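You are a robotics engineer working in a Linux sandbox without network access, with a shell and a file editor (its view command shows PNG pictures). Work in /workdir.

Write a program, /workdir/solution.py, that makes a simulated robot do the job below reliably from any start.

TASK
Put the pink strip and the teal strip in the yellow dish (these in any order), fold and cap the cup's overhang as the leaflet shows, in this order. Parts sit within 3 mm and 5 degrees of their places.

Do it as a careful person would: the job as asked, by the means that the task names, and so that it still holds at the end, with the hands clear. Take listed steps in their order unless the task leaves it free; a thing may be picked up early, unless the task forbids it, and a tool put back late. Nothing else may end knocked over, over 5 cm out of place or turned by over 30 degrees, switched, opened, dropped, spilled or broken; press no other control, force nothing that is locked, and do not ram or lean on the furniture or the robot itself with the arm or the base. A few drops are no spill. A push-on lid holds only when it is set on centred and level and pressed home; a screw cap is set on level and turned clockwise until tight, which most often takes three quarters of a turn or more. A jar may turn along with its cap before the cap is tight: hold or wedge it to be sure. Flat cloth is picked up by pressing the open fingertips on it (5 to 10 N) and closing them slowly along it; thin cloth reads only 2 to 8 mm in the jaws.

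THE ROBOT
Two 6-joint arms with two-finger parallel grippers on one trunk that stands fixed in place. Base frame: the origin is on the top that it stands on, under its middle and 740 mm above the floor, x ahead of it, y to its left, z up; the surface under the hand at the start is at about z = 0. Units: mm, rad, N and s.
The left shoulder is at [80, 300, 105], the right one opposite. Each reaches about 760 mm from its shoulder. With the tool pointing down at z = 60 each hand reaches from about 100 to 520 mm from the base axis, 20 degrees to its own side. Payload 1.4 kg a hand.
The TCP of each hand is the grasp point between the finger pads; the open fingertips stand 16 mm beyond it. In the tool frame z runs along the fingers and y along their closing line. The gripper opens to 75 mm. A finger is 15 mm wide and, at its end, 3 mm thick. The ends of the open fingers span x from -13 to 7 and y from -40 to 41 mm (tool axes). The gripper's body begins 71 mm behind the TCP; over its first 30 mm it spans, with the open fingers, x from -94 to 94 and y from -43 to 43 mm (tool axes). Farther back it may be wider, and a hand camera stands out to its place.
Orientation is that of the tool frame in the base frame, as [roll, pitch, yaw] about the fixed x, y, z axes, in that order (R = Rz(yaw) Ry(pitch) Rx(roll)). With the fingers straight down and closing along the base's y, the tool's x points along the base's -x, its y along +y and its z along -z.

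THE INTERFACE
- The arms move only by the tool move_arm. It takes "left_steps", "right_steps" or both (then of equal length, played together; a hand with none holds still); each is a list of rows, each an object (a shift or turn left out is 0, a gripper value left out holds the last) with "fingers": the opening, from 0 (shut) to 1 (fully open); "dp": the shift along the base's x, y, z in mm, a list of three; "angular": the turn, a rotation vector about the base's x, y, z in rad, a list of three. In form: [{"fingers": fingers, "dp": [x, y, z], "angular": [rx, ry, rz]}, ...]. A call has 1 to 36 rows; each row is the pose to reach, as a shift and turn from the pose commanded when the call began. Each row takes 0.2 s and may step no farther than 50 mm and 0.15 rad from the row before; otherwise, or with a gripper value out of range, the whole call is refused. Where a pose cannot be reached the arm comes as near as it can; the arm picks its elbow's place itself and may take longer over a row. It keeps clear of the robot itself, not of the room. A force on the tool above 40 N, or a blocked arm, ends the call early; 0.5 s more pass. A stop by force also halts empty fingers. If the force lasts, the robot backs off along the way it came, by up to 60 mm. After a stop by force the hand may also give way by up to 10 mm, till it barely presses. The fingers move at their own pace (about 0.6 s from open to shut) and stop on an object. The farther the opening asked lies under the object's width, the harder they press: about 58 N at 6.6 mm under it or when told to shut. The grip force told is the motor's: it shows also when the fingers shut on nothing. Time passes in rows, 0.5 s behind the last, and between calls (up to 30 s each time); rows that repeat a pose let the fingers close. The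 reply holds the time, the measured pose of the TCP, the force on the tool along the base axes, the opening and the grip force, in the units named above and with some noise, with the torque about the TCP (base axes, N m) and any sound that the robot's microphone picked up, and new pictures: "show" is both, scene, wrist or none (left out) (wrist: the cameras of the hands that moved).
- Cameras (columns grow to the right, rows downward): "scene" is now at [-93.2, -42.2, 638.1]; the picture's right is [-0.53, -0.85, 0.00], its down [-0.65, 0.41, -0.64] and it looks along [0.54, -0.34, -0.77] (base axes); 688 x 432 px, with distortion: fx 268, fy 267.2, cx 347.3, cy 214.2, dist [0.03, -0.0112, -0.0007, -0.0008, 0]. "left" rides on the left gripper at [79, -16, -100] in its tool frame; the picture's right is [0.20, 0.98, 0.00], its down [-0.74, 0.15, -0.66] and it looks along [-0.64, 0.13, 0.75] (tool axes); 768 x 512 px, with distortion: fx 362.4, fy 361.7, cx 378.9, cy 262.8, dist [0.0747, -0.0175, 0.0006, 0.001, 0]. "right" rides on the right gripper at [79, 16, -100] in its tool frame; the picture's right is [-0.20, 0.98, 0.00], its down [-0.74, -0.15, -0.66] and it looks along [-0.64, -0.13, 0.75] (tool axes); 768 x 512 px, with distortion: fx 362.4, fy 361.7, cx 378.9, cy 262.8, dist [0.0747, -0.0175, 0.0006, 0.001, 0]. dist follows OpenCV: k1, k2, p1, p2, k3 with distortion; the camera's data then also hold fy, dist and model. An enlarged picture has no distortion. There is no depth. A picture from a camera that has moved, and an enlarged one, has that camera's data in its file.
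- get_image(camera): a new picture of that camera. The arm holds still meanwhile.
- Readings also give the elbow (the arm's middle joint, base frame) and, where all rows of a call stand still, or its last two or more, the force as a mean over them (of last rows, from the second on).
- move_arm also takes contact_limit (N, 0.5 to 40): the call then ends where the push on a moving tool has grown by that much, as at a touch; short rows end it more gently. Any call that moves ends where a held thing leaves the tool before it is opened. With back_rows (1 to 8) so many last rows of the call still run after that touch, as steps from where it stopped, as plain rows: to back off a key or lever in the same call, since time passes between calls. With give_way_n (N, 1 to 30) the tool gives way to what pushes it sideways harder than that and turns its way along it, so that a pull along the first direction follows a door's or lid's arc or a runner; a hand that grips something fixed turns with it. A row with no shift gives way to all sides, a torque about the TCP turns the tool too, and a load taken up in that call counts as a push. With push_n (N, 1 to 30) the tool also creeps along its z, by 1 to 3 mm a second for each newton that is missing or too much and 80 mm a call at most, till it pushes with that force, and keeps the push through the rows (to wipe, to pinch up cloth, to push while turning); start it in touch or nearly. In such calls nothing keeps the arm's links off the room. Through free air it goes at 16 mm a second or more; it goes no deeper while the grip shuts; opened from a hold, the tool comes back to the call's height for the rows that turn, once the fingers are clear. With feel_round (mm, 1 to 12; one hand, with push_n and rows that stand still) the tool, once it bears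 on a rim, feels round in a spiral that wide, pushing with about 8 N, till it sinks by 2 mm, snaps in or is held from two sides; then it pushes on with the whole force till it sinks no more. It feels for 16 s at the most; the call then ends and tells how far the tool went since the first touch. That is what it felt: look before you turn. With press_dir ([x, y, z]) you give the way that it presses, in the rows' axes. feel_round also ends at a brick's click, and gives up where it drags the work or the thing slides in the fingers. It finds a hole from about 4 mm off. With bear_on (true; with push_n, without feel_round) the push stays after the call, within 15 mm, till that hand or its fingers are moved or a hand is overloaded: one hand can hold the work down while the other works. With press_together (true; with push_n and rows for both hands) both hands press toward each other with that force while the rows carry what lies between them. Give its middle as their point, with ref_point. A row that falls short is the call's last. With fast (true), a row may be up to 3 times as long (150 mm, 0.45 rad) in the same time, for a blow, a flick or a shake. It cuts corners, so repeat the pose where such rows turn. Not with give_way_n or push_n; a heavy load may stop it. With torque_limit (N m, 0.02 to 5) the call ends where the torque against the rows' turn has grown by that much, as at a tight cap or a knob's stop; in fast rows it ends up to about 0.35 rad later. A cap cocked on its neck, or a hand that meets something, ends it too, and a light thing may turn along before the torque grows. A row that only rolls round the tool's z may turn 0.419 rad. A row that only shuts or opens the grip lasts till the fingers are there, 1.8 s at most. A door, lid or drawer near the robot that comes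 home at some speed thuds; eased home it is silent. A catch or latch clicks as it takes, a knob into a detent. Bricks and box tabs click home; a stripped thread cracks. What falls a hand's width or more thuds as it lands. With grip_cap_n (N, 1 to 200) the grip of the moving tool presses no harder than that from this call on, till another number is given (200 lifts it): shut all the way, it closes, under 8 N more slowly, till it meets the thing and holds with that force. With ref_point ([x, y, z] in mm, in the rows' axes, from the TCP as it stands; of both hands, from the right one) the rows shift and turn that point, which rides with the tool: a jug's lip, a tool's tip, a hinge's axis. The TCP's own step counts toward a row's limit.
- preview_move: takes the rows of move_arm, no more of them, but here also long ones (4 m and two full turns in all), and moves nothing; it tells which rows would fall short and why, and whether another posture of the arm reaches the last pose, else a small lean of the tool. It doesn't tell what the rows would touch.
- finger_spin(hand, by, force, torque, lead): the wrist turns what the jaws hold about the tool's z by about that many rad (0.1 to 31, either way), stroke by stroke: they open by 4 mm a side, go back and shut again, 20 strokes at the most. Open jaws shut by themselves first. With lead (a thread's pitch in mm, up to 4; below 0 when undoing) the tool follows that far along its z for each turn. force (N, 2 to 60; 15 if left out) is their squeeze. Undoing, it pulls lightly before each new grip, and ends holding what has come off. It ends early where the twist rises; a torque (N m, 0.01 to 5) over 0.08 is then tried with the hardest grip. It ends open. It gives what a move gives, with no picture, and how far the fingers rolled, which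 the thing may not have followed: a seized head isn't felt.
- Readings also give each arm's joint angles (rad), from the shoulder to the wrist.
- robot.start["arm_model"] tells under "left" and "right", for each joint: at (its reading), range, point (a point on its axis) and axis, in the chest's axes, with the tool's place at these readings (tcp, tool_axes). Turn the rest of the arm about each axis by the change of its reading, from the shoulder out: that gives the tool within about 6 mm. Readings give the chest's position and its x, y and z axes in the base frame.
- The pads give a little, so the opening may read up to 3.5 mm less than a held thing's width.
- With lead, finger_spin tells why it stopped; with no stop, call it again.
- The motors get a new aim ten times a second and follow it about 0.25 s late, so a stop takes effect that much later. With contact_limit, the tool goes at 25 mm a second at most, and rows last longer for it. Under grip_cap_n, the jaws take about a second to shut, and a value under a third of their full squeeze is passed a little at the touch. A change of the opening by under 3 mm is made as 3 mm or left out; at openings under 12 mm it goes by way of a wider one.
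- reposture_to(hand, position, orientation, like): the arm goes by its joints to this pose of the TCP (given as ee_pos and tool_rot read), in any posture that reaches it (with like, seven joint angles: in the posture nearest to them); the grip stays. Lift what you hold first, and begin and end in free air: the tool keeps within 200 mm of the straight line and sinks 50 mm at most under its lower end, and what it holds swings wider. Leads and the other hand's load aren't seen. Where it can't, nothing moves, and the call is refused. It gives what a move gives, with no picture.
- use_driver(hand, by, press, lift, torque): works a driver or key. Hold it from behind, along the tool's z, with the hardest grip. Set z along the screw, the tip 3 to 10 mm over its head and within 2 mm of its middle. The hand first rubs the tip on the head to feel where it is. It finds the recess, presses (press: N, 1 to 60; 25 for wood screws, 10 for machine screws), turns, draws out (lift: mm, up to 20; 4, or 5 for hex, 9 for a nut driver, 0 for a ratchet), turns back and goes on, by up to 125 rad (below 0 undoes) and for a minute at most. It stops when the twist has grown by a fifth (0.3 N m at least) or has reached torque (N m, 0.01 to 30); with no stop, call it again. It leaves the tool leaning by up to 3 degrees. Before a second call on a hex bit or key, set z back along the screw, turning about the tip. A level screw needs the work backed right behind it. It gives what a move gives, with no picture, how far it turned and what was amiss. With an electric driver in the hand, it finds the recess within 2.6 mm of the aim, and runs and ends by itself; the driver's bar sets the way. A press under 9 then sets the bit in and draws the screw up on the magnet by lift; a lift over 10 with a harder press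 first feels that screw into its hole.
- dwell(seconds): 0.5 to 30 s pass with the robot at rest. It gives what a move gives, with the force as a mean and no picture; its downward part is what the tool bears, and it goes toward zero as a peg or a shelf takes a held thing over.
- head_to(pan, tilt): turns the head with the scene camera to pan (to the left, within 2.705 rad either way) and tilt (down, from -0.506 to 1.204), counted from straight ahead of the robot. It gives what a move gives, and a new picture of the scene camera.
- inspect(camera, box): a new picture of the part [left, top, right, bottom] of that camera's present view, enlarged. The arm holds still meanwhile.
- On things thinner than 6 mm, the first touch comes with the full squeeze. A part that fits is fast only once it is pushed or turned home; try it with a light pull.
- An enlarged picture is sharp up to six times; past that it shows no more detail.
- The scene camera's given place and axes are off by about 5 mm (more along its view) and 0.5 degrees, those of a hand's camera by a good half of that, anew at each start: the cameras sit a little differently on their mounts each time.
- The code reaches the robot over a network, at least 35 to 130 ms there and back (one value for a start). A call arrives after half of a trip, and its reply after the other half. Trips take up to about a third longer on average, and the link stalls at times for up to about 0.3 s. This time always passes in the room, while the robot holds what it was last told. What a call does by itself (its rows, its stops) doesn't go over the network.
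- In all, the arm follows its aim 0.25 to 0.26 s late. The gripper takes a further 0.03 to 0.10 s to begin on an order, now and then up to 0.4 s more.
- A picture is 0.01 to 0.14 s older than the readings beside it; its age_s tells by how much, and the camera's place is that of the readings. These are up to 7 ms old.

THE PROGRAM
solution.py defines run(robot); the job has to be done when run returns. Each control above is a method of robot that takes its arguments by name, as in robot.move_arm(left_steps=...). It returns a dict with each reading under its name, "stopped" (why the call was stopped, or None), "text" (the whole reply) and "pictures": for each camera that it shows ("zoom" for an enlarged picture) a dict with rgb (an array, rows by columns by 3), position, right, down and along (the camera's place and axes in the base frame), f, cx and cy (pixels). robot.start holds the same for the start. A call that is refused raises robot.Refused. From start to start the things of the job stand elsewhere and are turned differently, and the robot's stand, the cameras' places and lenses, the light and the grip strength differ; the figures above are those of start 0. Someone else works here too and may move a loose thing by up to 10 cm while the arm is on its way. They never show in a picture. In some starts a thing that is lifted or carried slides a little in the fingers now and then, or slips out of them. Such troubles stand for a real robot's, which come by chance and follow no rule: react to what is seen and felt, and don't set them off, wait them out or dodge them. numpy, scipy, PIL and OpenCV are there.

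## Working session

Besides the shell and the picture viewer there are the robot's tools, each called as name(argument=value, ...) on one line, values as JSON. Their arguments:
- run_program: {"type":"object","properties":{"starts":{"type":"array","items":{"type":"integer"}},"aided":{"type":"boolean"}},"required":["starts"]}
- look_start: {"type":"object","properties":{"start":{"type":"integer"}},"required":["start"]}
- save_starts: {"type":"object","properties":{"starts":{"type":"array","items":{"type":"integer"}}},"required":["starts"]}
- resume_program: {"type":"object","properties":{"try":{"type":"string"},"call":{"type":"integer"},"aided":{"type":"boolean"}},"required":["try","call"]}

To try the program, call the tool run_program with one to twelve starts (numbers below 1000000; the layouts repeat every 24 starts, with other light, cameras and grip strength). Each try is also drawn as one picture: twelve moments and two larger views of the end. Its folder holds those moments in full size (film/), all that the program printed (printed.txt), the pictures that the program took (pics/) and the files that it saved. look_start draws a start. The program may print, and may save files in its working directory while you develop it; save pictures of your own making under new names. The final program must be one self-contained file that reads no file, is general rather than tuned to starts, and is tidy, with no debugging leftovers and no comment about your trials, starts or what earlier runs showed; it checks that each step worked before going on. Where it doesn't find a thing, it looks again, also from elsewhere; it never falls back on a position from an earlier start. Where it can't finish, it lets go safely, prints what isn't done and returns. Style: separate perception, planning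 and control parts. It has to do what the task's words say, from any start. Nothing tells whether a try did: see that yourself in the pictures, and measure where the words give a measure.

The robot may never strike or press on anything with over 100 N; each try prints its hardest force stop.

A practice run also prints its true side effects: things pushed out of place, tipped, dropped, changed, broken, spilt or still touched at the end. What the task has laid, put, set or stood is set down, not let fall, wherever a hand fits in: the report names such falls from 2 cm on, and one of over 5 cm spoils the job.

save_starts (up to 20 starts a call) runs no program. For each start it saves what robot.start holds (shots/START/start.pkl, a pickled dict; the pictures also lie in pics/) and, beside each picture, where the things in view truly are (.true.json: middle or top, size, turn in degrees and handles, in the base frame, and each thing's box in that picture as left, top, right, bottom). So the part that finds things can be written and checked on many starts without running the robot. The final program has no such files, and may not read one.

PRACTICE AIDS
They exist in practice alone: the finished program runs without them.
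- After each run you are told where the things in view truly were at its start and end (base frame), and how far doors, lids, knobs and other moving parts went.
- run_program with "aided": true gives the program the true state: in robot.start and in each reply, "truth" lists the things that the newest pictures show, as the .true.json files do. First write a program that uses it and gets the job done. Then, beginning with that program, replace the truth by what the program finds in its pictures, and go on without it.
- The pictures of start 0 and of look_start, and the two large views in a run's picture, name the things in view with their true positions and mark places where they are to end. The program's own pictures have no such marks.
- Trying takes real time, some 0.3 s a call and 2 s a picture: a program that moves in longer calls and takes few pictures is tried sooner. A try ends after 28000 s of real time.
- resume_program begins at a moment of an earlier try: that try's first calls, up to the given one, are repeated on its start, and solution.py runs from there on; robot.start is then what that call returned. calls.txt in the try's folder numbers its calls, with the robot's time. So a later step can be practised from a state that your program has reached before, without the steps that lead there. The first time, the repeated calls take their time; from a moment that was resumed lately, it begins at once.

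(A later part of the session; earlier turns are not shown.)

```bash
cd /workdir; cat src/g_plan.py src/h_control.py
```

```text
# ================================================================ planning: reach, clearance, routes

SIGHT = unit([-0.42, -0.07, 0.9])  # in the tool frame, from the camera to the free part of its picture
HEIGHTS = {"peg": 195.0, "rest": 105.0, "dish": 45.0}
FREE = 1000.0  # an allowance for what the fingers are meant to touch


def short_of(wanted, values, softness=0.7):
    """By how much values fall short of what is wanted, with a rounded onset."""
    return np.logaddexp(0, (wanted - values) / softness) * softness


def strains(q):
    """They grow from 0 to 1 as joints come near their stops, and as the elbow straightens."""
    return short_of(1, np.minimum(q - JOINT_LOW, JOINT_HIGH - q) / [0.2, 0.2, 0.4, 0.15, 0.2, 0.25], 0.1)


class Space:
    """Where the arm can go, for one belief about the world and one opening of the fingers."""

    def __init__(self, world, opening):
        self.world = world
        self.fingers = finger_spheres(opening)
        held, tool = world.riders("tool"), world.pose("tool").inv()
        for name in held:
            spheres = LOAD_SPHERES[name]
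            self.fingers = np.vstack([self.fingers, np.c_[(tool * world.pose(name))(spheres[:, :3]), spheres[:, 3]]])
        poses = {name: world.pose(name) for name in world.things() if name not in held}
        self.solids = [(name, solid) for name, pose in poses.items() for solid in solids_of(name, pose)]
        self.solids += [("table", Solid(Pose(), (-2000, -2000, -500), (2000, 2000, 0))),
                        ("trunk", cylinder(Pose(), 60, 0, 110)), ("mast", cylinder(Pose(), 40, 0, 800))]
        if "dish" in poses and "board" not in poses:
            self.solids.append(("board", cylinder(Pose(poses["dish"].p * [1, 1, 0]), 205, 0, BOARD_TOP)))
        # The arm keeps to its own side of the table, and above all that it has not found yet.
        left = max([pose.p[1] + 60 for pose in poses.values()] + [-10])
        self.solids.append(("left", Solid(Pose((0, left, 0), axis_turn(0, -0.3)), (-2000, 0, -500), (2000, 900, 2000))))
        unseen = max([height for name, height in HEIGHTS.items() if name not in poses] + [0])
        if unseen:
            self.solids.append(("unseen", Solid(Pose(), (140, -2000, 0), (2000, 2000, unseen))))

    def joints(self, tool):
        """The joint angles for this tool pose, or None where the motors cannot take them."""
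        q = joints_for(tool)
        if q is not None:
            motors = q - self.world.error(q)
            if np.all(motors >= JOINT_LOW) and np.all(motors <= JOINT_HIGH):
                return q
        return None

    def gaps(self, q, allow=()):
        """The gaps between the arm and each solid. For the fingers and their load, allow adds to the gaps to some things."""
        upper, fore, wrist, tool = link_frames(q)
        groups = ((fore, FOREARM_SPHERES), (wrist, WRIST_SPHERES), (tool, PALM_SPHERES), (tool, self.fingers))
        points = np.vstack([frame(spheres[:, :3]) for frame, spheres in groups])
        radii = np.concatenate([spheres[:, 3] for _, spheres in groups])
        hand, fingers = len(FOREARM_SPHERES) + len(WRIST_SPHERES), len(points) - len(self.fingers)
        own = (cylinder(Pose(ARM_BASE), 55, 0, 145), cylinder(upper, 42, 0, UPPER_ARM[2]))
        least = [(solid.distance(points[hand:]) - radii[hand:]).min() for solid in own]
        for name, solid in self.solids:
            gaps = solid.distance(points) - radii
            gaps[fingers:] += dict(allow).get(name, 0)
            least.append(gaps.min())
        return np.array(least)

    def clearance(self, q, allow=()):
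        return self.gaps(q, allow).min()

    def feasible(self, options, margin, allow=()):
        """Of options (cost, tool poses, anything else), those that are in reach and clear, the cheapest first."""
        reached = []
        for option in options:
            joints = list(itertools.takewhile(lambda q: q is not None, map(self.joints, option[1])))
            if len(joints) == len(option[1]):
                cost = option[0] + max((strains(q - self.world.error(q)) ** 2).sum() for q in joints)
                reached.append((cost + 0.05 * np.linalg.norm(joints[0] - self.world.joints()), joints, option))
        for _, joints, option in sorted(reached, key=lambda entry: entry[0]):
            if all(self.clearance(q, allow) > margin for q in joints):
                yield option

    def best(self, seeds, faults, margin, allow=()):
        """The clear tool pose with the least faults, searched from seeds of joint angles; None if none is clear."""
        def all_faults(q):
            return np.r_[faults(tool_at(q)), 4 * strains(q - error), 3 * short_of(margin, self.gaps(q, allow))]

        error = self.world.error(seeds[0])
        low, high = JOINT_LOW + error + 0.02, JOINT_HIGH + error - 0.02
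        fits = [least_squares(all_faults, np.clip(q, low, high), bounds=(low, high), diff_step=1e-4, ftol=1e-3, max_nfev=50) for q in seeds]
        clear = [fit for fit in fits if self.clearance(fit.x, allow) > margin - 1.5]
        return tool_at(min(clear, key=lambda fit: fit.cost).x) if clear else None

    def route(self, goal, margin=22.0):
        """Joint angles that lead from here to the goal with clearance; None if no way is found."""
        start = self.world.joints()
        ends = [(tool_at(q).p, self.gaps(q) - 1) for q in (start, goal)]

        def free(a, b):
            shift, turn = tool_at(a).gap(tool_at(b))
            count = 2 + int(shift / 15 + turn / 0.1)
            for t in (np.arange(1, count + 1) * 0.618) % 1:
                q = a + t * (b - a)
                needed = np.min([gaps + 0.25 * np.linalg.norm(tool_at(q).p - p) for p, gaps in ends], axis=0)
                if np.any(self.gaps(q) < np.minimum(needed, margin)):
                    return False
            return True

        if free(start, goal):
            return [start, goal]
        random, routes = np.random.default_rng(0), []
        for scale in np.linspace(0.1, 0.8, 1500):
            shares = np.sort(random.random(random.integers(1, 3)))
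            detour = scale * (random.normal(size=6) * [0.5, 0.5, 0.5, 0.8, 0.5, 0.5] + [0, -0.6, 0, 0, 0, 0])
            vias = [start + share * (goal - start) + detour for share in shares]
            if all(self.joints(tool_at(q)) is not None for q in vias):
                routes.append([start, *vias, goal])
        weights = np.array([2, 2, 1.5, 1, 1, 0.5])
        routes.sort(key=lambda route: np.linalg.norm(np.diff(route, axis=0) * weights, axis=1).sum())
        return next((route for route in routes if all(free(a, b) for a, b in zip(route, route[1:]))), None)

    def viewpoints(self, target, distance):
        """Tool poses from which the camera looks down on a point, the best first."""
        here, options = self.world.joints(), []
        for turn, lean, roll in itertools.product(degrees(-60, 60, 30), degrees(-15, 60, 15), degrees(-100, 100, 25)):
            axes = tool_axes(bearing(target) + turn, lean, roll)
            slant = np.arccos(-(axes @ SIGHT)[2])
            for share in (1, 0.8, 1.25) if slant < 65 * DEG else ():
                pose = placing(CAMERA_AT + share * distance * SIGHT, target, axes)
                options.append((slant + 2 * abs(share - 1) + 0.1 * abs(roll - here[5]), [pose]))
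        for _, (pose,) in self.feasible(options, 25):
            line = np.linspace(pose(CAMERA_AT), target, 24)[:-6]
            if all(solid.distance(line).min() > 20 for name, solid in self.solids if name in ("peg", "cup")):
                yield pose


# ================================================================ planning: grasps and placements

STRIP_OPENING, CAP_OPENING, BOARD_OPENING = 22.0, 72.0, 24.0
CAP_FORCES, BOARD_FORCE = (17, 22, 28), 14
CAP_RANGE = 680  # so far from the arm's base the cap is in easy reach
CUP_WAY = np.linspace(PEG_TOP + CUP_HALF + 25, CUP_ON_PEG - 8, 8)  # heights on the way down
CAP_WAY = (FOOT_HEIGHT + 20, FOOT_HEIGHT - CAP_HEIGHT)


def backed(pose, distance):
    """A tool pose drawn back along its fingers."""
    return pose * Pose((0, 0, -distance))


def raised(pose, height):
    """A tool pose lifted from the shoulder alone, which takes no more reach."""
    return tool_at(joints_for(pose) - [0, height / np.linalg.norm(pose.p - ARM_BASE), 0, 0, 0, 0])


def strip_in_dish(world, name, tool):
    """For the points of a held strip, with the tool at this pose: their gaps to the dish's walls and to its floor."""
    points = (world.pose("dish").inv() * tool * world.frames[name][1])(STRIP_SHAPES[name].spine)
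    return (DISH_HALF - np.abs(points[:, :2])).ravel(), points[:, 2] - DISH_FLOOR - STRIP_WIDTH / 2


def strip_place(space, name, near=None):
    """The tool's pose that has a held strip low and well inside the dish; None if there is none."""
    def faults(tool):
        walls, floor = strip_in_dish(space.world, name, tool)
        return np.r_[0.4 * floor[2:].mean(), 4 * short_of(1, floor), 0.2 * short_of(30, walls), 2 * short_of(14, walls)]

    swing = bearing(space.world.pose("dish").p)
    seeds = [joints_for(near)] if near else corners([swing], [0.9], [0.9], (0.4, 0.9), (1.0, 1.6, 2.2), (-1.1, 0, 1.1))
    tool = space.best(seeds, faults, 4, {"board": 4})
    walls, floor = strip_in_dish(space.world, name, tool or Pose())
    return tool if walls.min() > 9 and floor.mean() < 40 else None


def strip_holds(space, name):
    """Grasps of a strip's tail, in the strip's frame, that lie square on its faces."""
    strip, options = space.world.pose(name), []
    for flip, swing, tip in itertools.product((0, np.pi), degrees(-70, 70, 5), degrees(-4, 4, 4)):
        grasp = placing(np.array([-1.0, 0, 9]), (0, 0, 11.5), axis_turn(0, tip) @ axis_turn(1, np.pi + swing) @ axis_turn(2, flip))
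        tool = strip * grasp
        options.append((0.5 * swing ** 2 + 8 * abs(tip), [backed(tool, 35), tool, tool.shifted(30 * UP)], grasp))
    return (grasp for _, _, grasp in space.feasible(options, 8, {name: FREE, "cup": 6}))


def over_peg(world, hold, turn, height):
    """The tool's pose when a thing, held at the pose hold, stands upright in line with the peg at this height."""
    peg = world.pose("peg").p
    facing = hold.R.T @ UP
    spin = bearing(peg) + turn - np.arctan2(facing[1], facing[0])
    return Pose(peg + height * UP, axis_turn(2, spin)) * hold.inv()


def turn_at_peg(space, hold, heights):
    """The direction from which a thing, held at the pose hold, can be brought over the peg at all these heights."""
    options = [(abs(turn), [over_peg(space.world, hold, turn, height) for height in heights], turn) for turn in degrees(-40, 40, 10)]
    return next((turn for _, _, turn in space.feasible(options, 8, {"peg": FREE, "cup": FREE, "table": 30, "board": 30})), None)


def peg_views(space, turn):
    """Poses near the peg with the held cup rolled aside, so that the camera sees past it."""
    q = joints_for(over_peg(space.world, space.world.frames["cup"][1], turn, PEG_TOP + 55))
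    options = []
    for roll, dip, back in itertools.product(degrees(-75, 75, 150), degrees(0, 20, 10), (20, 45, 70)):
        tool = tool_at(q + [0, 0, 0, 0, 0, roll])
        tool = Pose(tool.p - back * heading(q[0]), rot(dip * heading(q[0] + np.pi / 2)) @ tool.R)
        options.append((back / 100 - dip, [tool]))
    return (pose for _, (pose,) in space.feasible(options, 20))


def cup_holds(space):
    """Grasps round the cup, in its frame, with which it can also be set on the peg."""
    cup, options = space.world.pose("cup"), []
    top = cup.R.T @ UP
    for lean, round_, z in itertools.product(degrees(0, 25, 5), degrees(-20, 20, 5), (22, 28, 16)):
        axes = axis_turn(2, np.arctan2(top[1], top[0]) + round_) @ axis_turn(1, -np.pi / 2 - lean) @ axis_turn(2, np.pi)
        grasp = Pose((0, 0, z), axes)
        tool = cup * grasp
        options.append((abs(lean - 15 * DEG) + 2 * abs(round_) + abs(z - 22) / 50, [backed(tool, 55), tool, tool.shifted(30 * UP)], grasp))
    for _, _, grasp in space.feasible(options, 8, {"cup": FREE, "rest": 5}):
        if turn_at_peg(space, grasp.inv(), CUP_WAY) is not None:
            yield grasp


# The fingertip's way over a tab: distance from the cup's axis, and height over its foot.
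TAB_STROKE = ((38, 22), (38, 9), (26, 9), (19, 7), (17, 3), (17, -4), (17, -4), (17, -4), (17, 22))


def tab_stroke(cup, angle, axes, deeper=0.0):
    """Tool poses that push one tab over and press it flat with the closed fingertips."""
    return [placing(FINGERTIP, cup(r * heading(angle) + (CUP_HALF + h - deeper * (h < 5)) * UP), axes) for r, h in TAB_STROKE]


def folding_axes(space):
    """The most upright tool axes with which all tabs are in reach."""
    cup, options = space.world.pose("cup"), []
    for lean in degrees(30, 60, 2.5):
        axes = tool_axes(bearing(cup.p), lean)
        options.append((lean, [tab_stroke(cup, angle, axes)[0].shifted(10 * UP) for angle in TAB_ANGLES], axes))
    return next((axes for _, _, axes in space.feasible(options, 3)), None)


def cap_seated(world):
    """Whether the cap lies over the cup's foot, centred and level."""
    cap = world.pose("cup").inv() * world.pose("cap")
    return np.linalg.norm(cap.p[:2]) < 3 and cap.p[2] < CUP_HALF - 2.5 and cap.R[2, 2] > np.cos(6 * DEG)


def cap_press(space):
    """The most upright tool pose with the closed fingertips on the middle of the cap, from which it can press hard."""
    top, options = space.world.pose("cap")(CAP_HEIGHT * UP), []
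    for lean in degrees(25, 60, 2.5):
        tool = placing(FINGERTIP, top, tool_axes(bearing(top), lean))
        q = joints_for(tool)
        if q is not None and space.joints(tool_at(bearing_down(q, max(CAP_FORCES)))) is not None:
            options.append((lean, [tool.shifted(25 * UP), tool]))
    return next((tool for _, (_, tool) in space.feasible(options, 3, {"cap": FREE, "cup": FREE})), None)


def cap_holds(space):
    """Grasps across the cap, in its frame, with which it can also be set on the cup."""
    cap, options = space.world.pose("cap"), []
    level = Pose(cap.p, turn_onto(UP, cap.R[:, 2]))
    for turn, lean in itertools.product(degrees(-50, 50, 10), degrees(20, 60, 2)):
        tool = level * placing(FINGERTIP, (0, 0, 1.5), tool_axes(bearing(cap.p) + turn, lean))
        if joints_for(tool) is not None:
            options.append((abs(turn) / 2 + abs(lean - 44 * DEG), [raised(tool, 30), tool], cap.inv() * tool))
    for _, _, grasp in space.feasible(options, 2, {"cap": FREE, "board": 9, "table": 2}):
        if turn_at_peg(space, grasp.inv(), (CAP_WAY[0] + 20, CAP_WAY[1])) is not None:
            yield grasp


def board_axes(space, local, points, tilt, force):
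    """Tool poses along the board's length, as upright as they can be, with a place on the fingers at points of the board."""
    board, options = space.world.pose("board"), []
    for lean in degrees(35, 55, 2.5):
        axes = board.R @ axis_turn(0, tilt) @ tool_axes(0, lean)
        poses = [placing(local, board(point), axes) for point in points]
        joints = [joints_for(pose) for pose in poses]
        if all(q is not None and space.joints(tool_at(bearing_down(q, force))) is not None for q in joints):
            options.append((lean, [poses[0].shifted(30 * UP), *poses]))
    return next((poses for _, poses in space.feasible(options, 3, {"board": FREE, "table": FREE})), None)


def board_pull(space, distance):
    """The way on which one fingertip lies on the board while the other finger is led against its right edge and back."""
    edge = np.array([-55, BOARD_OPENING - BOARD_HALF[1], BOARD_TOP])
    points = edge + [[0, -7, 0], [0, 10, 0], [-distance, 10 + 0.3 * distance, 0]]
    return board_axes(space, FINGERTIP + [0, BOARD_OPENING / 2, 0], points, 4.5 / BOARD_OPENING, BOARD_FORCE)


def board_push(space, home):
    """The way on which the closed fingertips push the board by its near edge back to the pose home."""
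    spot = np.array([-BOARD_HALF[0], -90, 2])
    return board_axes(space, FINGERTIP, [spot - [12, 0, 0], spot, space.world.pose("board").inv()(home(spot))], 0, 0)


# ================================================================ control

LEAST_WIDTH = {"pink": 0.2, "teal": 0.2, "cup": 45, "cap": 45}  # what the jaws read while they hold a thing
GRASP_SPREAD = {"cup": spread(1.5, 1.5), "cap": spread((0.5, 0.5, 1), (1.5, 1.5, 0)), **dict.fromkeys(STRIPS, spread((1.5, 0.5, 1.5), (3, 5, 3)))}


class GiveUp(Exception):
    """The job cannot go on."""


class Dropped(Exception):
    """The thing in hand is gone."""


def reading_of(reply):
    return Pose(reply["right_ee_pos"], Rotation.from_euler("xyz", reply["right_tool_rot"]).as_matrix())


class Arm:
    """The right arm and its camera. Poses given to it are true poses, as far as the world is known."""

    def __init__(self, robot):
        self.robot = robot
        shot = robot.start["pictures"]["right"]
        self.aim = reading_of(robot.start)  # the pose last commanded
        self.lead = Pose()  # from the reading to the command, in free air
        axes = Rotation.from_matrix(np.array([shot["right"], shot["down"], shot["along"]]).T).as_matrix()
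        self.world = World(self.aim.inv() * Pose(shot["position"], axes))
        self.sounds = []
        self.load = None  # the thing in hand
        self.take(robot.start)

    def take(self, reply):
        self.reply = reply
        self.sounds += re.findall("click|snap", reply["text"])
        motors = np.array(reply["right_joint angles"])[[0, 1, 3, 4, 5, 6]]
        self.world.follow(motors, reading_of(reply), reply["right_gripper_width"])

    @property
    def tool(self):
        return self.world.pose("tool")

    def command_for(self, q):
        pose = tool_at(q - self.world.error(q))
        return Pose(pose.p + self.lead.p, self.lead.R @ pose.R)

    def play(self, commands, opening=None, step=30.0, **options):
        """Run through commanded poses. False if the arm was stopped on the way."""
        poses = [self.aim]
        for command in commands:
            begin = poses[-1]
            shift, turn = begin.gap(command)
            ends = [joints_for(pose) for pose in (begin, command)]
            swing = 0 if any(q is None for q in ends) else np.abs(ends[1] - ends[0]).max()
            count = 1 + int(max(shift / step, turn / 0.12, swing / 0.13))
            poses += [begin.towards(command, (k + 1) / count) for k in range(count)]
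        for first in range(1, len(poses), 36):
            part = poses[first:first + 36]
            rows = [{"dp": (pose.p - self.aim.p).tolist(), "angular": rotvec(pose.R @ self.aim.R.T).tolist()} for pose in part]
            if opening is not None:
                rows[0]["fingers"] = opening / FULL_OPENING
            self.take(self.robot.move_arm(right_steps=rows, **options))
            if self.reply["stopped"] or "out of reach" in self.reply["text"]:
                self.aim, self.lead = self.world.reading, Pose()
                self.check_load()
                return False
            self.aim = part[-1]
            self.check_load()
        return True

    def check_load(self):
        if self.load and self.world.opening < LEAST_WIDTH[self.load]:
            raise Dropped

    def note_lead(self):
        """Learn how far from their command the soft joints come to rest. Small changes are mostly chance."""
        reading = self.world.reading
        lead = Pose(self.aim.p - reading.p, self.aim.R @ reading.R.T)
        change = self.lead.gap(lead)[0]
        self.lead = self.lead.towards(lead, change ** 2 / (change ** 2 + 2.5 ** 2))

    def slide(self, poses, opening=None, step=12.0, **options):
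        """Go straight from pose to pose."""
        joints = [joints_for(pose) for pose in poses]
        return all(q is not None for q in joints) and self.play([self.command_for(q) for q in joints + joints[-1:]], opening, step, **options)

    def settle(self, pose, within=2.0, **options):
        """Go straight to a pose in free air, and make up for it where the arm comes to rest beside it."""
        lead = self.lead
        for _ in range(4):
            if not self.slide([pose], **options):
                return False
            self.note_lead()
            if self.lead.gap(lead)[0] > 7:  # something is in the way
                self.lead = lead
                return False
            if self.tool.gap(pose)[0] < within:
                return True
        return self.tool.gap(pose)[0] < within + 3

    def travel(self, pose, space, opening=None):
        """Go to a pose on a clear route."""
        goal = space.joints(pose)
        route = None if goal is None else space.route(goal)
        if route is None:
            return False
        commands = []
        for a, b in zip(route, route[1:]):
            shift, turn = tool_at(a).gap(tool_at(b))
            count = 1 + int(max(shift / 22, turn / 0.09, np.abs(b - a).max() / 0.08))
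            shares = np.arange(1, count + 3) / (count + 2)
            eased = (shares + np.sin(shares * np.pi / 2) ** 2) / 2
            commands += [self.command_for(a + t * (b - a)) for t in eased]
        arrived = self.play(commands + commands[-1:], opening, step=45)
        if arrived:
            self.note_lead()
        return arrived

    def grip(self, opening, **options):
        """Set the fingers and tell the gap that they come to."""
        self.play([self.aim] * 4, opening, **options)
        return self.world.opening

    def press(self, pose, force):
        """Press straight down with the fingertips at this pose, and ease off again."""
        q = joints_for(pose)
        self.play([self.command_for(bearing_down(q, share * force)) for share in (0, 0.5, 1, 1, 1, 1, 0.5, 0)], step=5)

    def drag(self, poses, force):
        """Press down with the fingertips and go from pose to pose, then rise from where they have come to."""
        self.play([self.command_for(bearing_down(joints_for(pose), force)) for pose in poses + poses[-1:]], step=2.5)
        self.slide([self.tool.shifted(35 * UP)], step=6)

    def seize(self, name, point, squeeze):
        """Shut the fingers on a thing, which brings a point of it between them. False if they do not meet it."""
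        self.grip(0, grip_cap_n=squeeze)
        if self.world.opening >= LEAST_WIDTH[name]:
            self.load = name
            hold = self.tool.inv() * self.world.pose(name)
            self.world.place(name, "tool", hold.shifted(-hold(point) * [0, 1, 0]), GRASP_SPREAD[name])
        return self.load is not None

    def release(self, opening):
        self.load = None
        self.grip(opening)

    def shoot(self):
        return self.robot.get_image(camera="right")["pictures"]["right"]
```

```bash
cd /workdir; cat src/a_geom.py src/b_kin.py src/c_shapes.py
```

```text
"""Lay two strips in the dish, set the cup on its peg, fold its tabs and press its cap on.

The right arm does the job, guided by its hand camera. Units: mm, rad, N.
Parts: geometry, models, perception, planning, control, the job.
"""
import itertools
import re

import cv2
import numpy as np
from scipy.ndimage import map_coordinates
from scipy.optimize import least_squares
from scipy.spatial.transform import Rotation

# ================================================================ geometry

UP = np.array([0.0, 0.0, 1.0])
DEG = np.pi / 180


def unit(v):
    v = np.asarray(v, float)
    return v / np.linalg.norm(v, axis=-1, keepdims=True)


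def rot(vector):
    return Rotation.from_rotvec(vector).as_matrix()


def rotvec(matrix):
    return Rotation.from_matrix(matrix).as_rotvec()


def axis_turn(axis, angle):
    c, s = np.cos(angle), np.sin(angle)
    i, j = (axis + 1) % 3, (axis + 2) % 3
    matrix = np.eye(3)
    matrix[i, i], matrix[i, j], matrix[j, i], matrix[j, j] = c, -s, s, c
    return matrix


def turn_onto(a, b):
    """The least turn that takes direction a to direction b."""
    axis = np.cross(unit(a), unit(b))
    size = np.linalg.norm(axis)
    return rot(axis / max(size, 1e-9) * np.arctan2(size, unit(a) @ unit(b)))


def heading(angle):
    return np.array([np.cos(angle), np.sin(angle), 0.0])


def degrees(first, last, step):
    return np.arange(first, last + step / 2, step) * DEG


class Pose:
    """A rigid frame: origin p and axes in the columns of R."""

    def __init__(self, p=(0, 0, 0), R=None):
        self.p = np.array(p, float)
        self.R = np.eye(3) if R is None else np.array(R, float)

    def __mul__(self, other):
        return Pose(self.p + self.R @ other.p, self.R @ other.R)

    def __call__(self, points):
        return np.asarray(points, float) @ self.R.T + self.p

    def inv(self):
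        return Pose(-self.R.T @ self.p, self.R.T)

    def shifted(self, dp):
        return Pose(self.p + dp, self.R)

    def nudged(self, twist):
        """Shifted by twist[:3] and turned by twist[3:], both along its own axes."""
        return self * Pose(twist[:3], rot(twist[3:]))

    def towards(self, other, t):
        return Pose(self.p + t * (other.p - self.p), rot(t * rotvec(other.R @ self.R.T)) @ self.R)

    def gap(self, other):
        return np.linalg.norm(other.p - self.p), np.linalg.norm(rotvec(other.R @ self.R.T))


def placing(local, point, R):
    """The pose with axes R that has its point local at the given point."""
    return Pose(np.asarray(point, float) - R @ local, R)


def tool_axes(azimuth, lean, roll=0.0):
    """Tool pointing down, leaned forward by lean towards azimuth, then rolled about its own z."""
    return axis_turn(2, azimuth) @ axis_turn(1, np.pi - lean) @ axis_turn(2, roll)


def ring(radius, z, count=36):
    angles = np.arange(count) * 2 * np.pi / count
    return np.c_[radius * np.cos(angles), radius * np.sin(angles), np.full(count, z)]


def corners(*spans):
    return np.array(list(itertools.product(*spans)), float)


class Solid:
    """A box, or a cylinder about z, between the corners low and high of a frame."""

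    def __init__(self, pose, low, high, rounded=False):
        self.inverse = (pose * Pose(np.add(low, high) / 2)).inv()
        self.half = np.subtract(high, low) / 2
        self.rounded = rounded

    def distance(self, points):
        local = np.abs(self.inverse(points))
        over = local - self.half
        if self.rounded:
            over = np.c_[np.hypot(local[:, 0], local[:, 1]) - self.half[0], over[:, 2]]
        return np.linalg.norm(np.maximum(over, 0), axis=1) + np.minimum(over.max(axis=1), 0)


def cylinder(pose, radius, bottom, top):
    return Solid(pose, (-radius, -radius, bottom), (radius, radius, top), rounded=True)


# ================================================================ models: the right arm

ARM_BASE = np.array([60.0, -300.0, 0.0])
SHOULDER = np.array([20.0, 0.0, 105.0])
UPPER_ARM = np.array([0.0, 0.0, 264.0])
FOREARM = np.array([-60.0, 0.0, 245.3])
WRIST = np.array([0.0, 0.0, 73.9])
HAND = np.array([44.0, 0.0, 166.4])
JOINT_LOW = np.array([-2.5, -1.5, 0.30, -1.50, 0.12, -2.02])
JOINT_HIGH = np.array([2.5, 2.0, 2.95, 1.52, 3.02, 2.02])
STIFFNESS = np.array([370, 370, 190, 10, 10, 10]) * 1000.0  # N mm a rad
FULL_OPENING = 75.0
FINGERTIP = np.array([6.0, 0.0, 17.0])  # the corner that is lowest when the tool leans forward
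# Sections of a finger from its tip back: z, least x, thickness.
FINGER_SECTIONS = np.array([[17.9, -6, 2.8], [-9, -29, 7.6], [-52, -74, 26], [-71, -94, 26]])
CAMERA_AT = np.array([78.2, 16.5, -100.0])


def link_frames(q):
    """Frames of upper arm, forearm, wrist and tool at the joint angles q."""
    swing = axis_turn(2, q[0])
    upper = Pose(ARM_BASE + swing @ SHOULDER, swing @ axis_turn(1, q[1]))
    fore = Pose(upper(UPPER_ARM), swing @ axis_turn(1, q[1] + q[2]))
    wrist = Pose(fore(FOREARM), swing @ axis_turn(1, q[1] + q[2] + q[3]))
    axes = wrist.R @ axis_turn(0, q[4] - np.pi / 2) @ axis_turn(2, q[5])
    return upper, fore, wrist, Pose(wrist(WRIST) + axes @ HAND, axes)


def tool_at(q):
    return link_frames(q)[3]


def joint_axes(q):
    """A point on each joint's axis, and that axis."""
    upper, fore, wrist, tool = link_frames(q)
    centre = wrist(WRIST)
    return (np.array([ARM_BASE, upper.p, fore.p, wrist.p, centre, centre]),
            np.array([UP, upper.R[:, 1], fore.R[:, 1], wrist.R[:, 1], wrist.R[:, 0], tool.R[:, 2]]))


def bearing_down(q, force):
    """The joint angles to aim at, so that the fingertips at q press straight down with this force."""
    points, axes = joint_axes(q)
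    return q + (axes * np.cross(tool_at(q)(FINGERTIP) - points, -force * UP)).sum(axis=1) / STIFFNESS


def joints_for(tool):
    """Joint angles (elbow up, limits aside) that give this tool pose; None if it is too far."""
    centre = tool.p - tool.R @ HAND - ARM_BASE
    q0 = np.arctan2(centre[1], centre[0])
    swing = axis_turn(2, q0)
    axes = swing.T @ tool.R
    pitch = np.arctan2(axes[0, 2], axes[2, 2]) % (2 * np.pi)
    q4 = np.pi / 2 - np.arcsin(np.clip(axes[1, 2], -1, 1))
    rest = (axis_turn(1, pitch) @ axis_turn(0, q4 - np.pi / 2)).T @ axes
    span = swing.T @ centre - SHOULDER - axis_turn(1, pitch) @ WRIST
    a, b = UPPER_ARM[2], np.linalg.norm(FOREARM)
    cosine = (span @ span - a * a - b * b) / (2 * a * b)
    if abs(cosine) > 1:
        return None
    bend = np.arccos(cosine)
    q1 = np.arctan2(span[0], span[2]) - np.arctan2(b * np.sin(bend), a + b * cosine)
    q2 = bend - np.arctan2(FOREARM[0], FOREARM[2])
    return np.array([q0, q1, q2, pitch - q1 - q2, q4, np.arctan2(rest[1, 0], rest[0, 0])])


def bearing(point):
    """The azimuth of a point as seen from the arm's base."""
    return np.arctan2(point[1] - ARM_BASE[1], point[0] - ARM_BASE[0])


def hand_pieces(opening):
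    """Convex pieces of the fingers and of the gripper's body, in the tool frame."""
    pieces = [corners((-94, 8), (-46, 46), (-101, -62))]
    for side in (-1, 1):
        sections = [np.array([[5.4, 0, z], [5.4, thick, z], [x, 0, z], [x, 2.8, z], [max(x, -44), thick, z]])
                    for z, x, thick in FINGER_SECTIONS]
        pieces += [(np.vstack(pair) + [0, 0.51 * opening, 0]) * [1, side, 1] for pair in zip(sections, sections[1:])]
    return pieces


def beads(start, end, radius, count):
    """Spheres (x, y, z, radius) along a line."""
    return np.c_[np.linspace(start, end, count), np.full(count, radius)]


def finger_spheres(opening):
    spheres = []
    for z in (16, 9, 1, -9, -22, -37, -52, -64):
        x, thick = (np.interp(-z, -FINGER_SECTIONS[:, 0], FINGER_SECTIONS[:, k]) for k in (1, 2))
        for y in (-opening / 2, opening / 2):
            outer = y + np.copysign(thick - 1, y)
            spheres += [beads((5.5, y, z), (x + 1, y, z), 1, 2 + int(-x / 18)),
                        beads((5.5, outer, z), (max(x + 1, -44), outer, z), 1, 2 + int(-x / 30))]
    return np.vstack(spheres)


PALM_SPHERES = np.vstack([
    np.c_[corners((-86, -58, -30, -2), (-35, -12, 12, 35), (-72, -90)), np.full(32, 9)],
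    beads((-44, 0, -120), (-44, 0, -166), 35, 3),
    beads((5, 3, -118), (60, 13, -104), 7, 4),
    beads(CAMERA_AT, CAMERA_AT, 16, 1)])
WRIST_SPHERES = np.vstack([beads((0, -10, 0), (0, 10, 0), 38, 2), beads((0, 0, 74), (-60, 0, 74), 36, 3)])
FOREARM_SPHERES = np.vstack([beads((0, -10, 0), (0, 10, 0), 45, 2), beads((-55, 0, 50), (-60, 0, 215), 32, 6)])


# ================================================================ models: the things

CUP_RADIUS, CUP_HALF = 27.0, 82.5  # the cup's z runs from its mouth to its foot
TAB_RADIUS, TAB_LENGTH = 25.0, 10.0
TAB_ANGLES = (22.5 + 45 * np.arange(8)) * DEG
PEG_TOP, FOOT_HEIGHT = 181.0, 195.5  # the cup's foot stands this high once it is on the peg
CUP_ON_PEG = FOOT_HEIGHT - CUP_HALF
CAP_RADIUS, CAP_HEIGHT, CAP_SKIRT = 30.0, 12.0, 5.5  # laid on the foot, its skirt hangs so far over it
DISH_HALF, DISH_FLOOR, DISH_RIM = np.array([100.0, 70.0]), 4.0, 30.0
BOARD_HALF, BOARD_TOP = np.array([105.0, 120.0]), 8.0
CUP_ON_REST = Pose((-5, 0, 50), [[0, 0, 1], [0, -1, 0], [1, 0, 0]])
STRIPS = ("pink", "teal")
STRIP_WIDTH, TAIL_LENGTH = 5.9, 17.0
# Where a strip's helix begins (at its tail) and ends on the cup: z and angle.
STRIP_RUNS = {"pink": ((-53.0, 0.15), (65.3, 0.723)), "teal": ((65.0, -0.729), (-58.5, -0.139))}


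class Strip:
    """A strip's shape. Its frame stands where the tail's straight part begins: z along the tail, y through its face."""

    def __init__(self, begin, end):
        z, angle = np.linspace(begin, end, 7).T
        outward = np.c_[np.cos(angle), np.sin(angle), 0 * z]
        spine = outward * (CUP_RADIUS + 0.4) + np.outer(z, UP)
        across = unit(np.cross(np.gradient(spine, axis=0, edge_order=2), outward))
        inward = UP * np.sign(z[-1] - z[0])
        tail, edge = unit(outward[0] - 0.27 * inward), np.cross(inward, outward[0])
        bend = spine[0] + 3.7 * outward[0] - 3.0 * inward
        self.on_cup = Pose(bend, np.array([edge, np.cross(tail, edge), tail]).T)
        spine = np.vstack([bend + tail * TAIL_LENGTH, bend, spine])
        across = np.vstack([edge, edge, across]) * STRIP_WIDTH / 2
        own = self.on_cup.inv()
        self.spine = own(spine)
        edges = np.stack([own(spine - across), own(spine + across)], axis=1)
        self.pieces = [np.vstack(pair) for pair in zip(edges, edges[1:])]


def rounded_rectangle(half, radius, z):
    arc = ring(radius, z, 24)[:7]
    quarter = arc + [half[0] - radius, half[1] - radius, 0]
    return np.vstack([quarter * [a, b, 1] for a in (1, -1) for b in (1, -1)])


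def vee_half(x, side):
    return np.vstack([corners((x - 6, x + 6), (0, 30 * side), (8, 12)), corners((x - 6, x + 6), (21 * side, 30 * side), (33,))])


STRIP_SHAPES = {name: Strip(*run) for name, run in STRIP_RUNS.items()}
# Convex pieces whose joint outline is each thing's outline in a picture.
PIECES = {
    "rest": [corners((-109.8, 109.8), (-49.9, 49.9), (0, 7.9)), corners((-97, -87), (-22, 22), (8, 45))]
            + [vee_half(x, side) for x in (-50, 50) for side in (-1, 1)],
    "board": [corners(*np.outer(BOARD_HALF, (-1, 1)), (0, BOARD_TOP))],
    "cup": [np.vstack([ring(CUP_RADIUS, -CUP_HALF, 48), ring(CUP_RADIUS, CUP_HALF, 48)])],
    "peg": [np.vstack([ring(18, 54.2), ring(22.1, 59.3), ring(22.1, 172.4), ring(16.2, PEG_TOP)])],
    "dish": [np.vstack([rounded_rectangle(DISH_HALF - inset, 13, z) for inset, z in ((2.5, 4.5), (0.2, 9.5), (0, 29.2))])],
    "cap": [np.vstack([ring(29.85, 0, 48), ring(29.85, 10.5, 48), ring(28.4, CAP_HEIGHT, 48)])],
    **{name: shape.pieces for name, shape in STRIP_SHAPES.items()}}
# Spheres that cover a thing while it is carried.
LOAD_SPHERES = {
    "cup": beads((0, 0, -68), (0, 0, 76), 30, 7),
    "cap": np.c_[ring(25, 6, 12), np.full(12, 7)],
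    **{name: np.c_[shape.spine, np.full(len(shape.spine), 3)] for name, shape in STRIP_SHAPES.items()}}


def solids_of(name, pose):
    """What the arm has to keep clear of, for a thing at this pose."""
    if name == "rest":
        return [Solid(pose, (-110, -50, 0), (110, 50, 8)), Solid(pose, (-97, -22, 0), (-87, 22, 45)),
                Solid(pose, (-56, -30, 0), (-44, 30, 33)), Solid(pose, (44, -30, 0), (56, 30, 33))]
    if name == "cup":
        return [cylinder(pose, CUP_RADIUS, -CUP_HALF, CUP_HALF + TAB_LENGTH)]
    if name == "peg":
        return [cylinder(pose, 82, 0, 18), cylinder(pose, 22, 0, PEG_TOP)]
    if name == "dish":
        x, y = DISH_HALF
        return [Solid(pose, low + (0,), high + (DISH_RIM,)) for low, high in (
            ((-x, -y), (8 - x, y)), ((x - 8, -y), (x, y)), ((-x, -y), (x, 8 - y)), ((-x, y - 8), (x, y)))]
    if name == "board":
        return [Solid(pose, (*-BOARD_HALF, 0), (*BOARD_HALF, BOARD_TOP))]
    if name == "cap":
        return [cylinder(pose, CAP_RADIUS, 0, CAP_HEIGHT)]
    spine = STRIP_SHAPES[name].spine
    return [Solid(pose, (-3, -1, 0), (3, 1, TAIL_LENGTH)),
            cylinder(pose * Pose(spine[2], turn_onto(UP, spine[-1] - spine[2])), 3, 0, 122)]
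```

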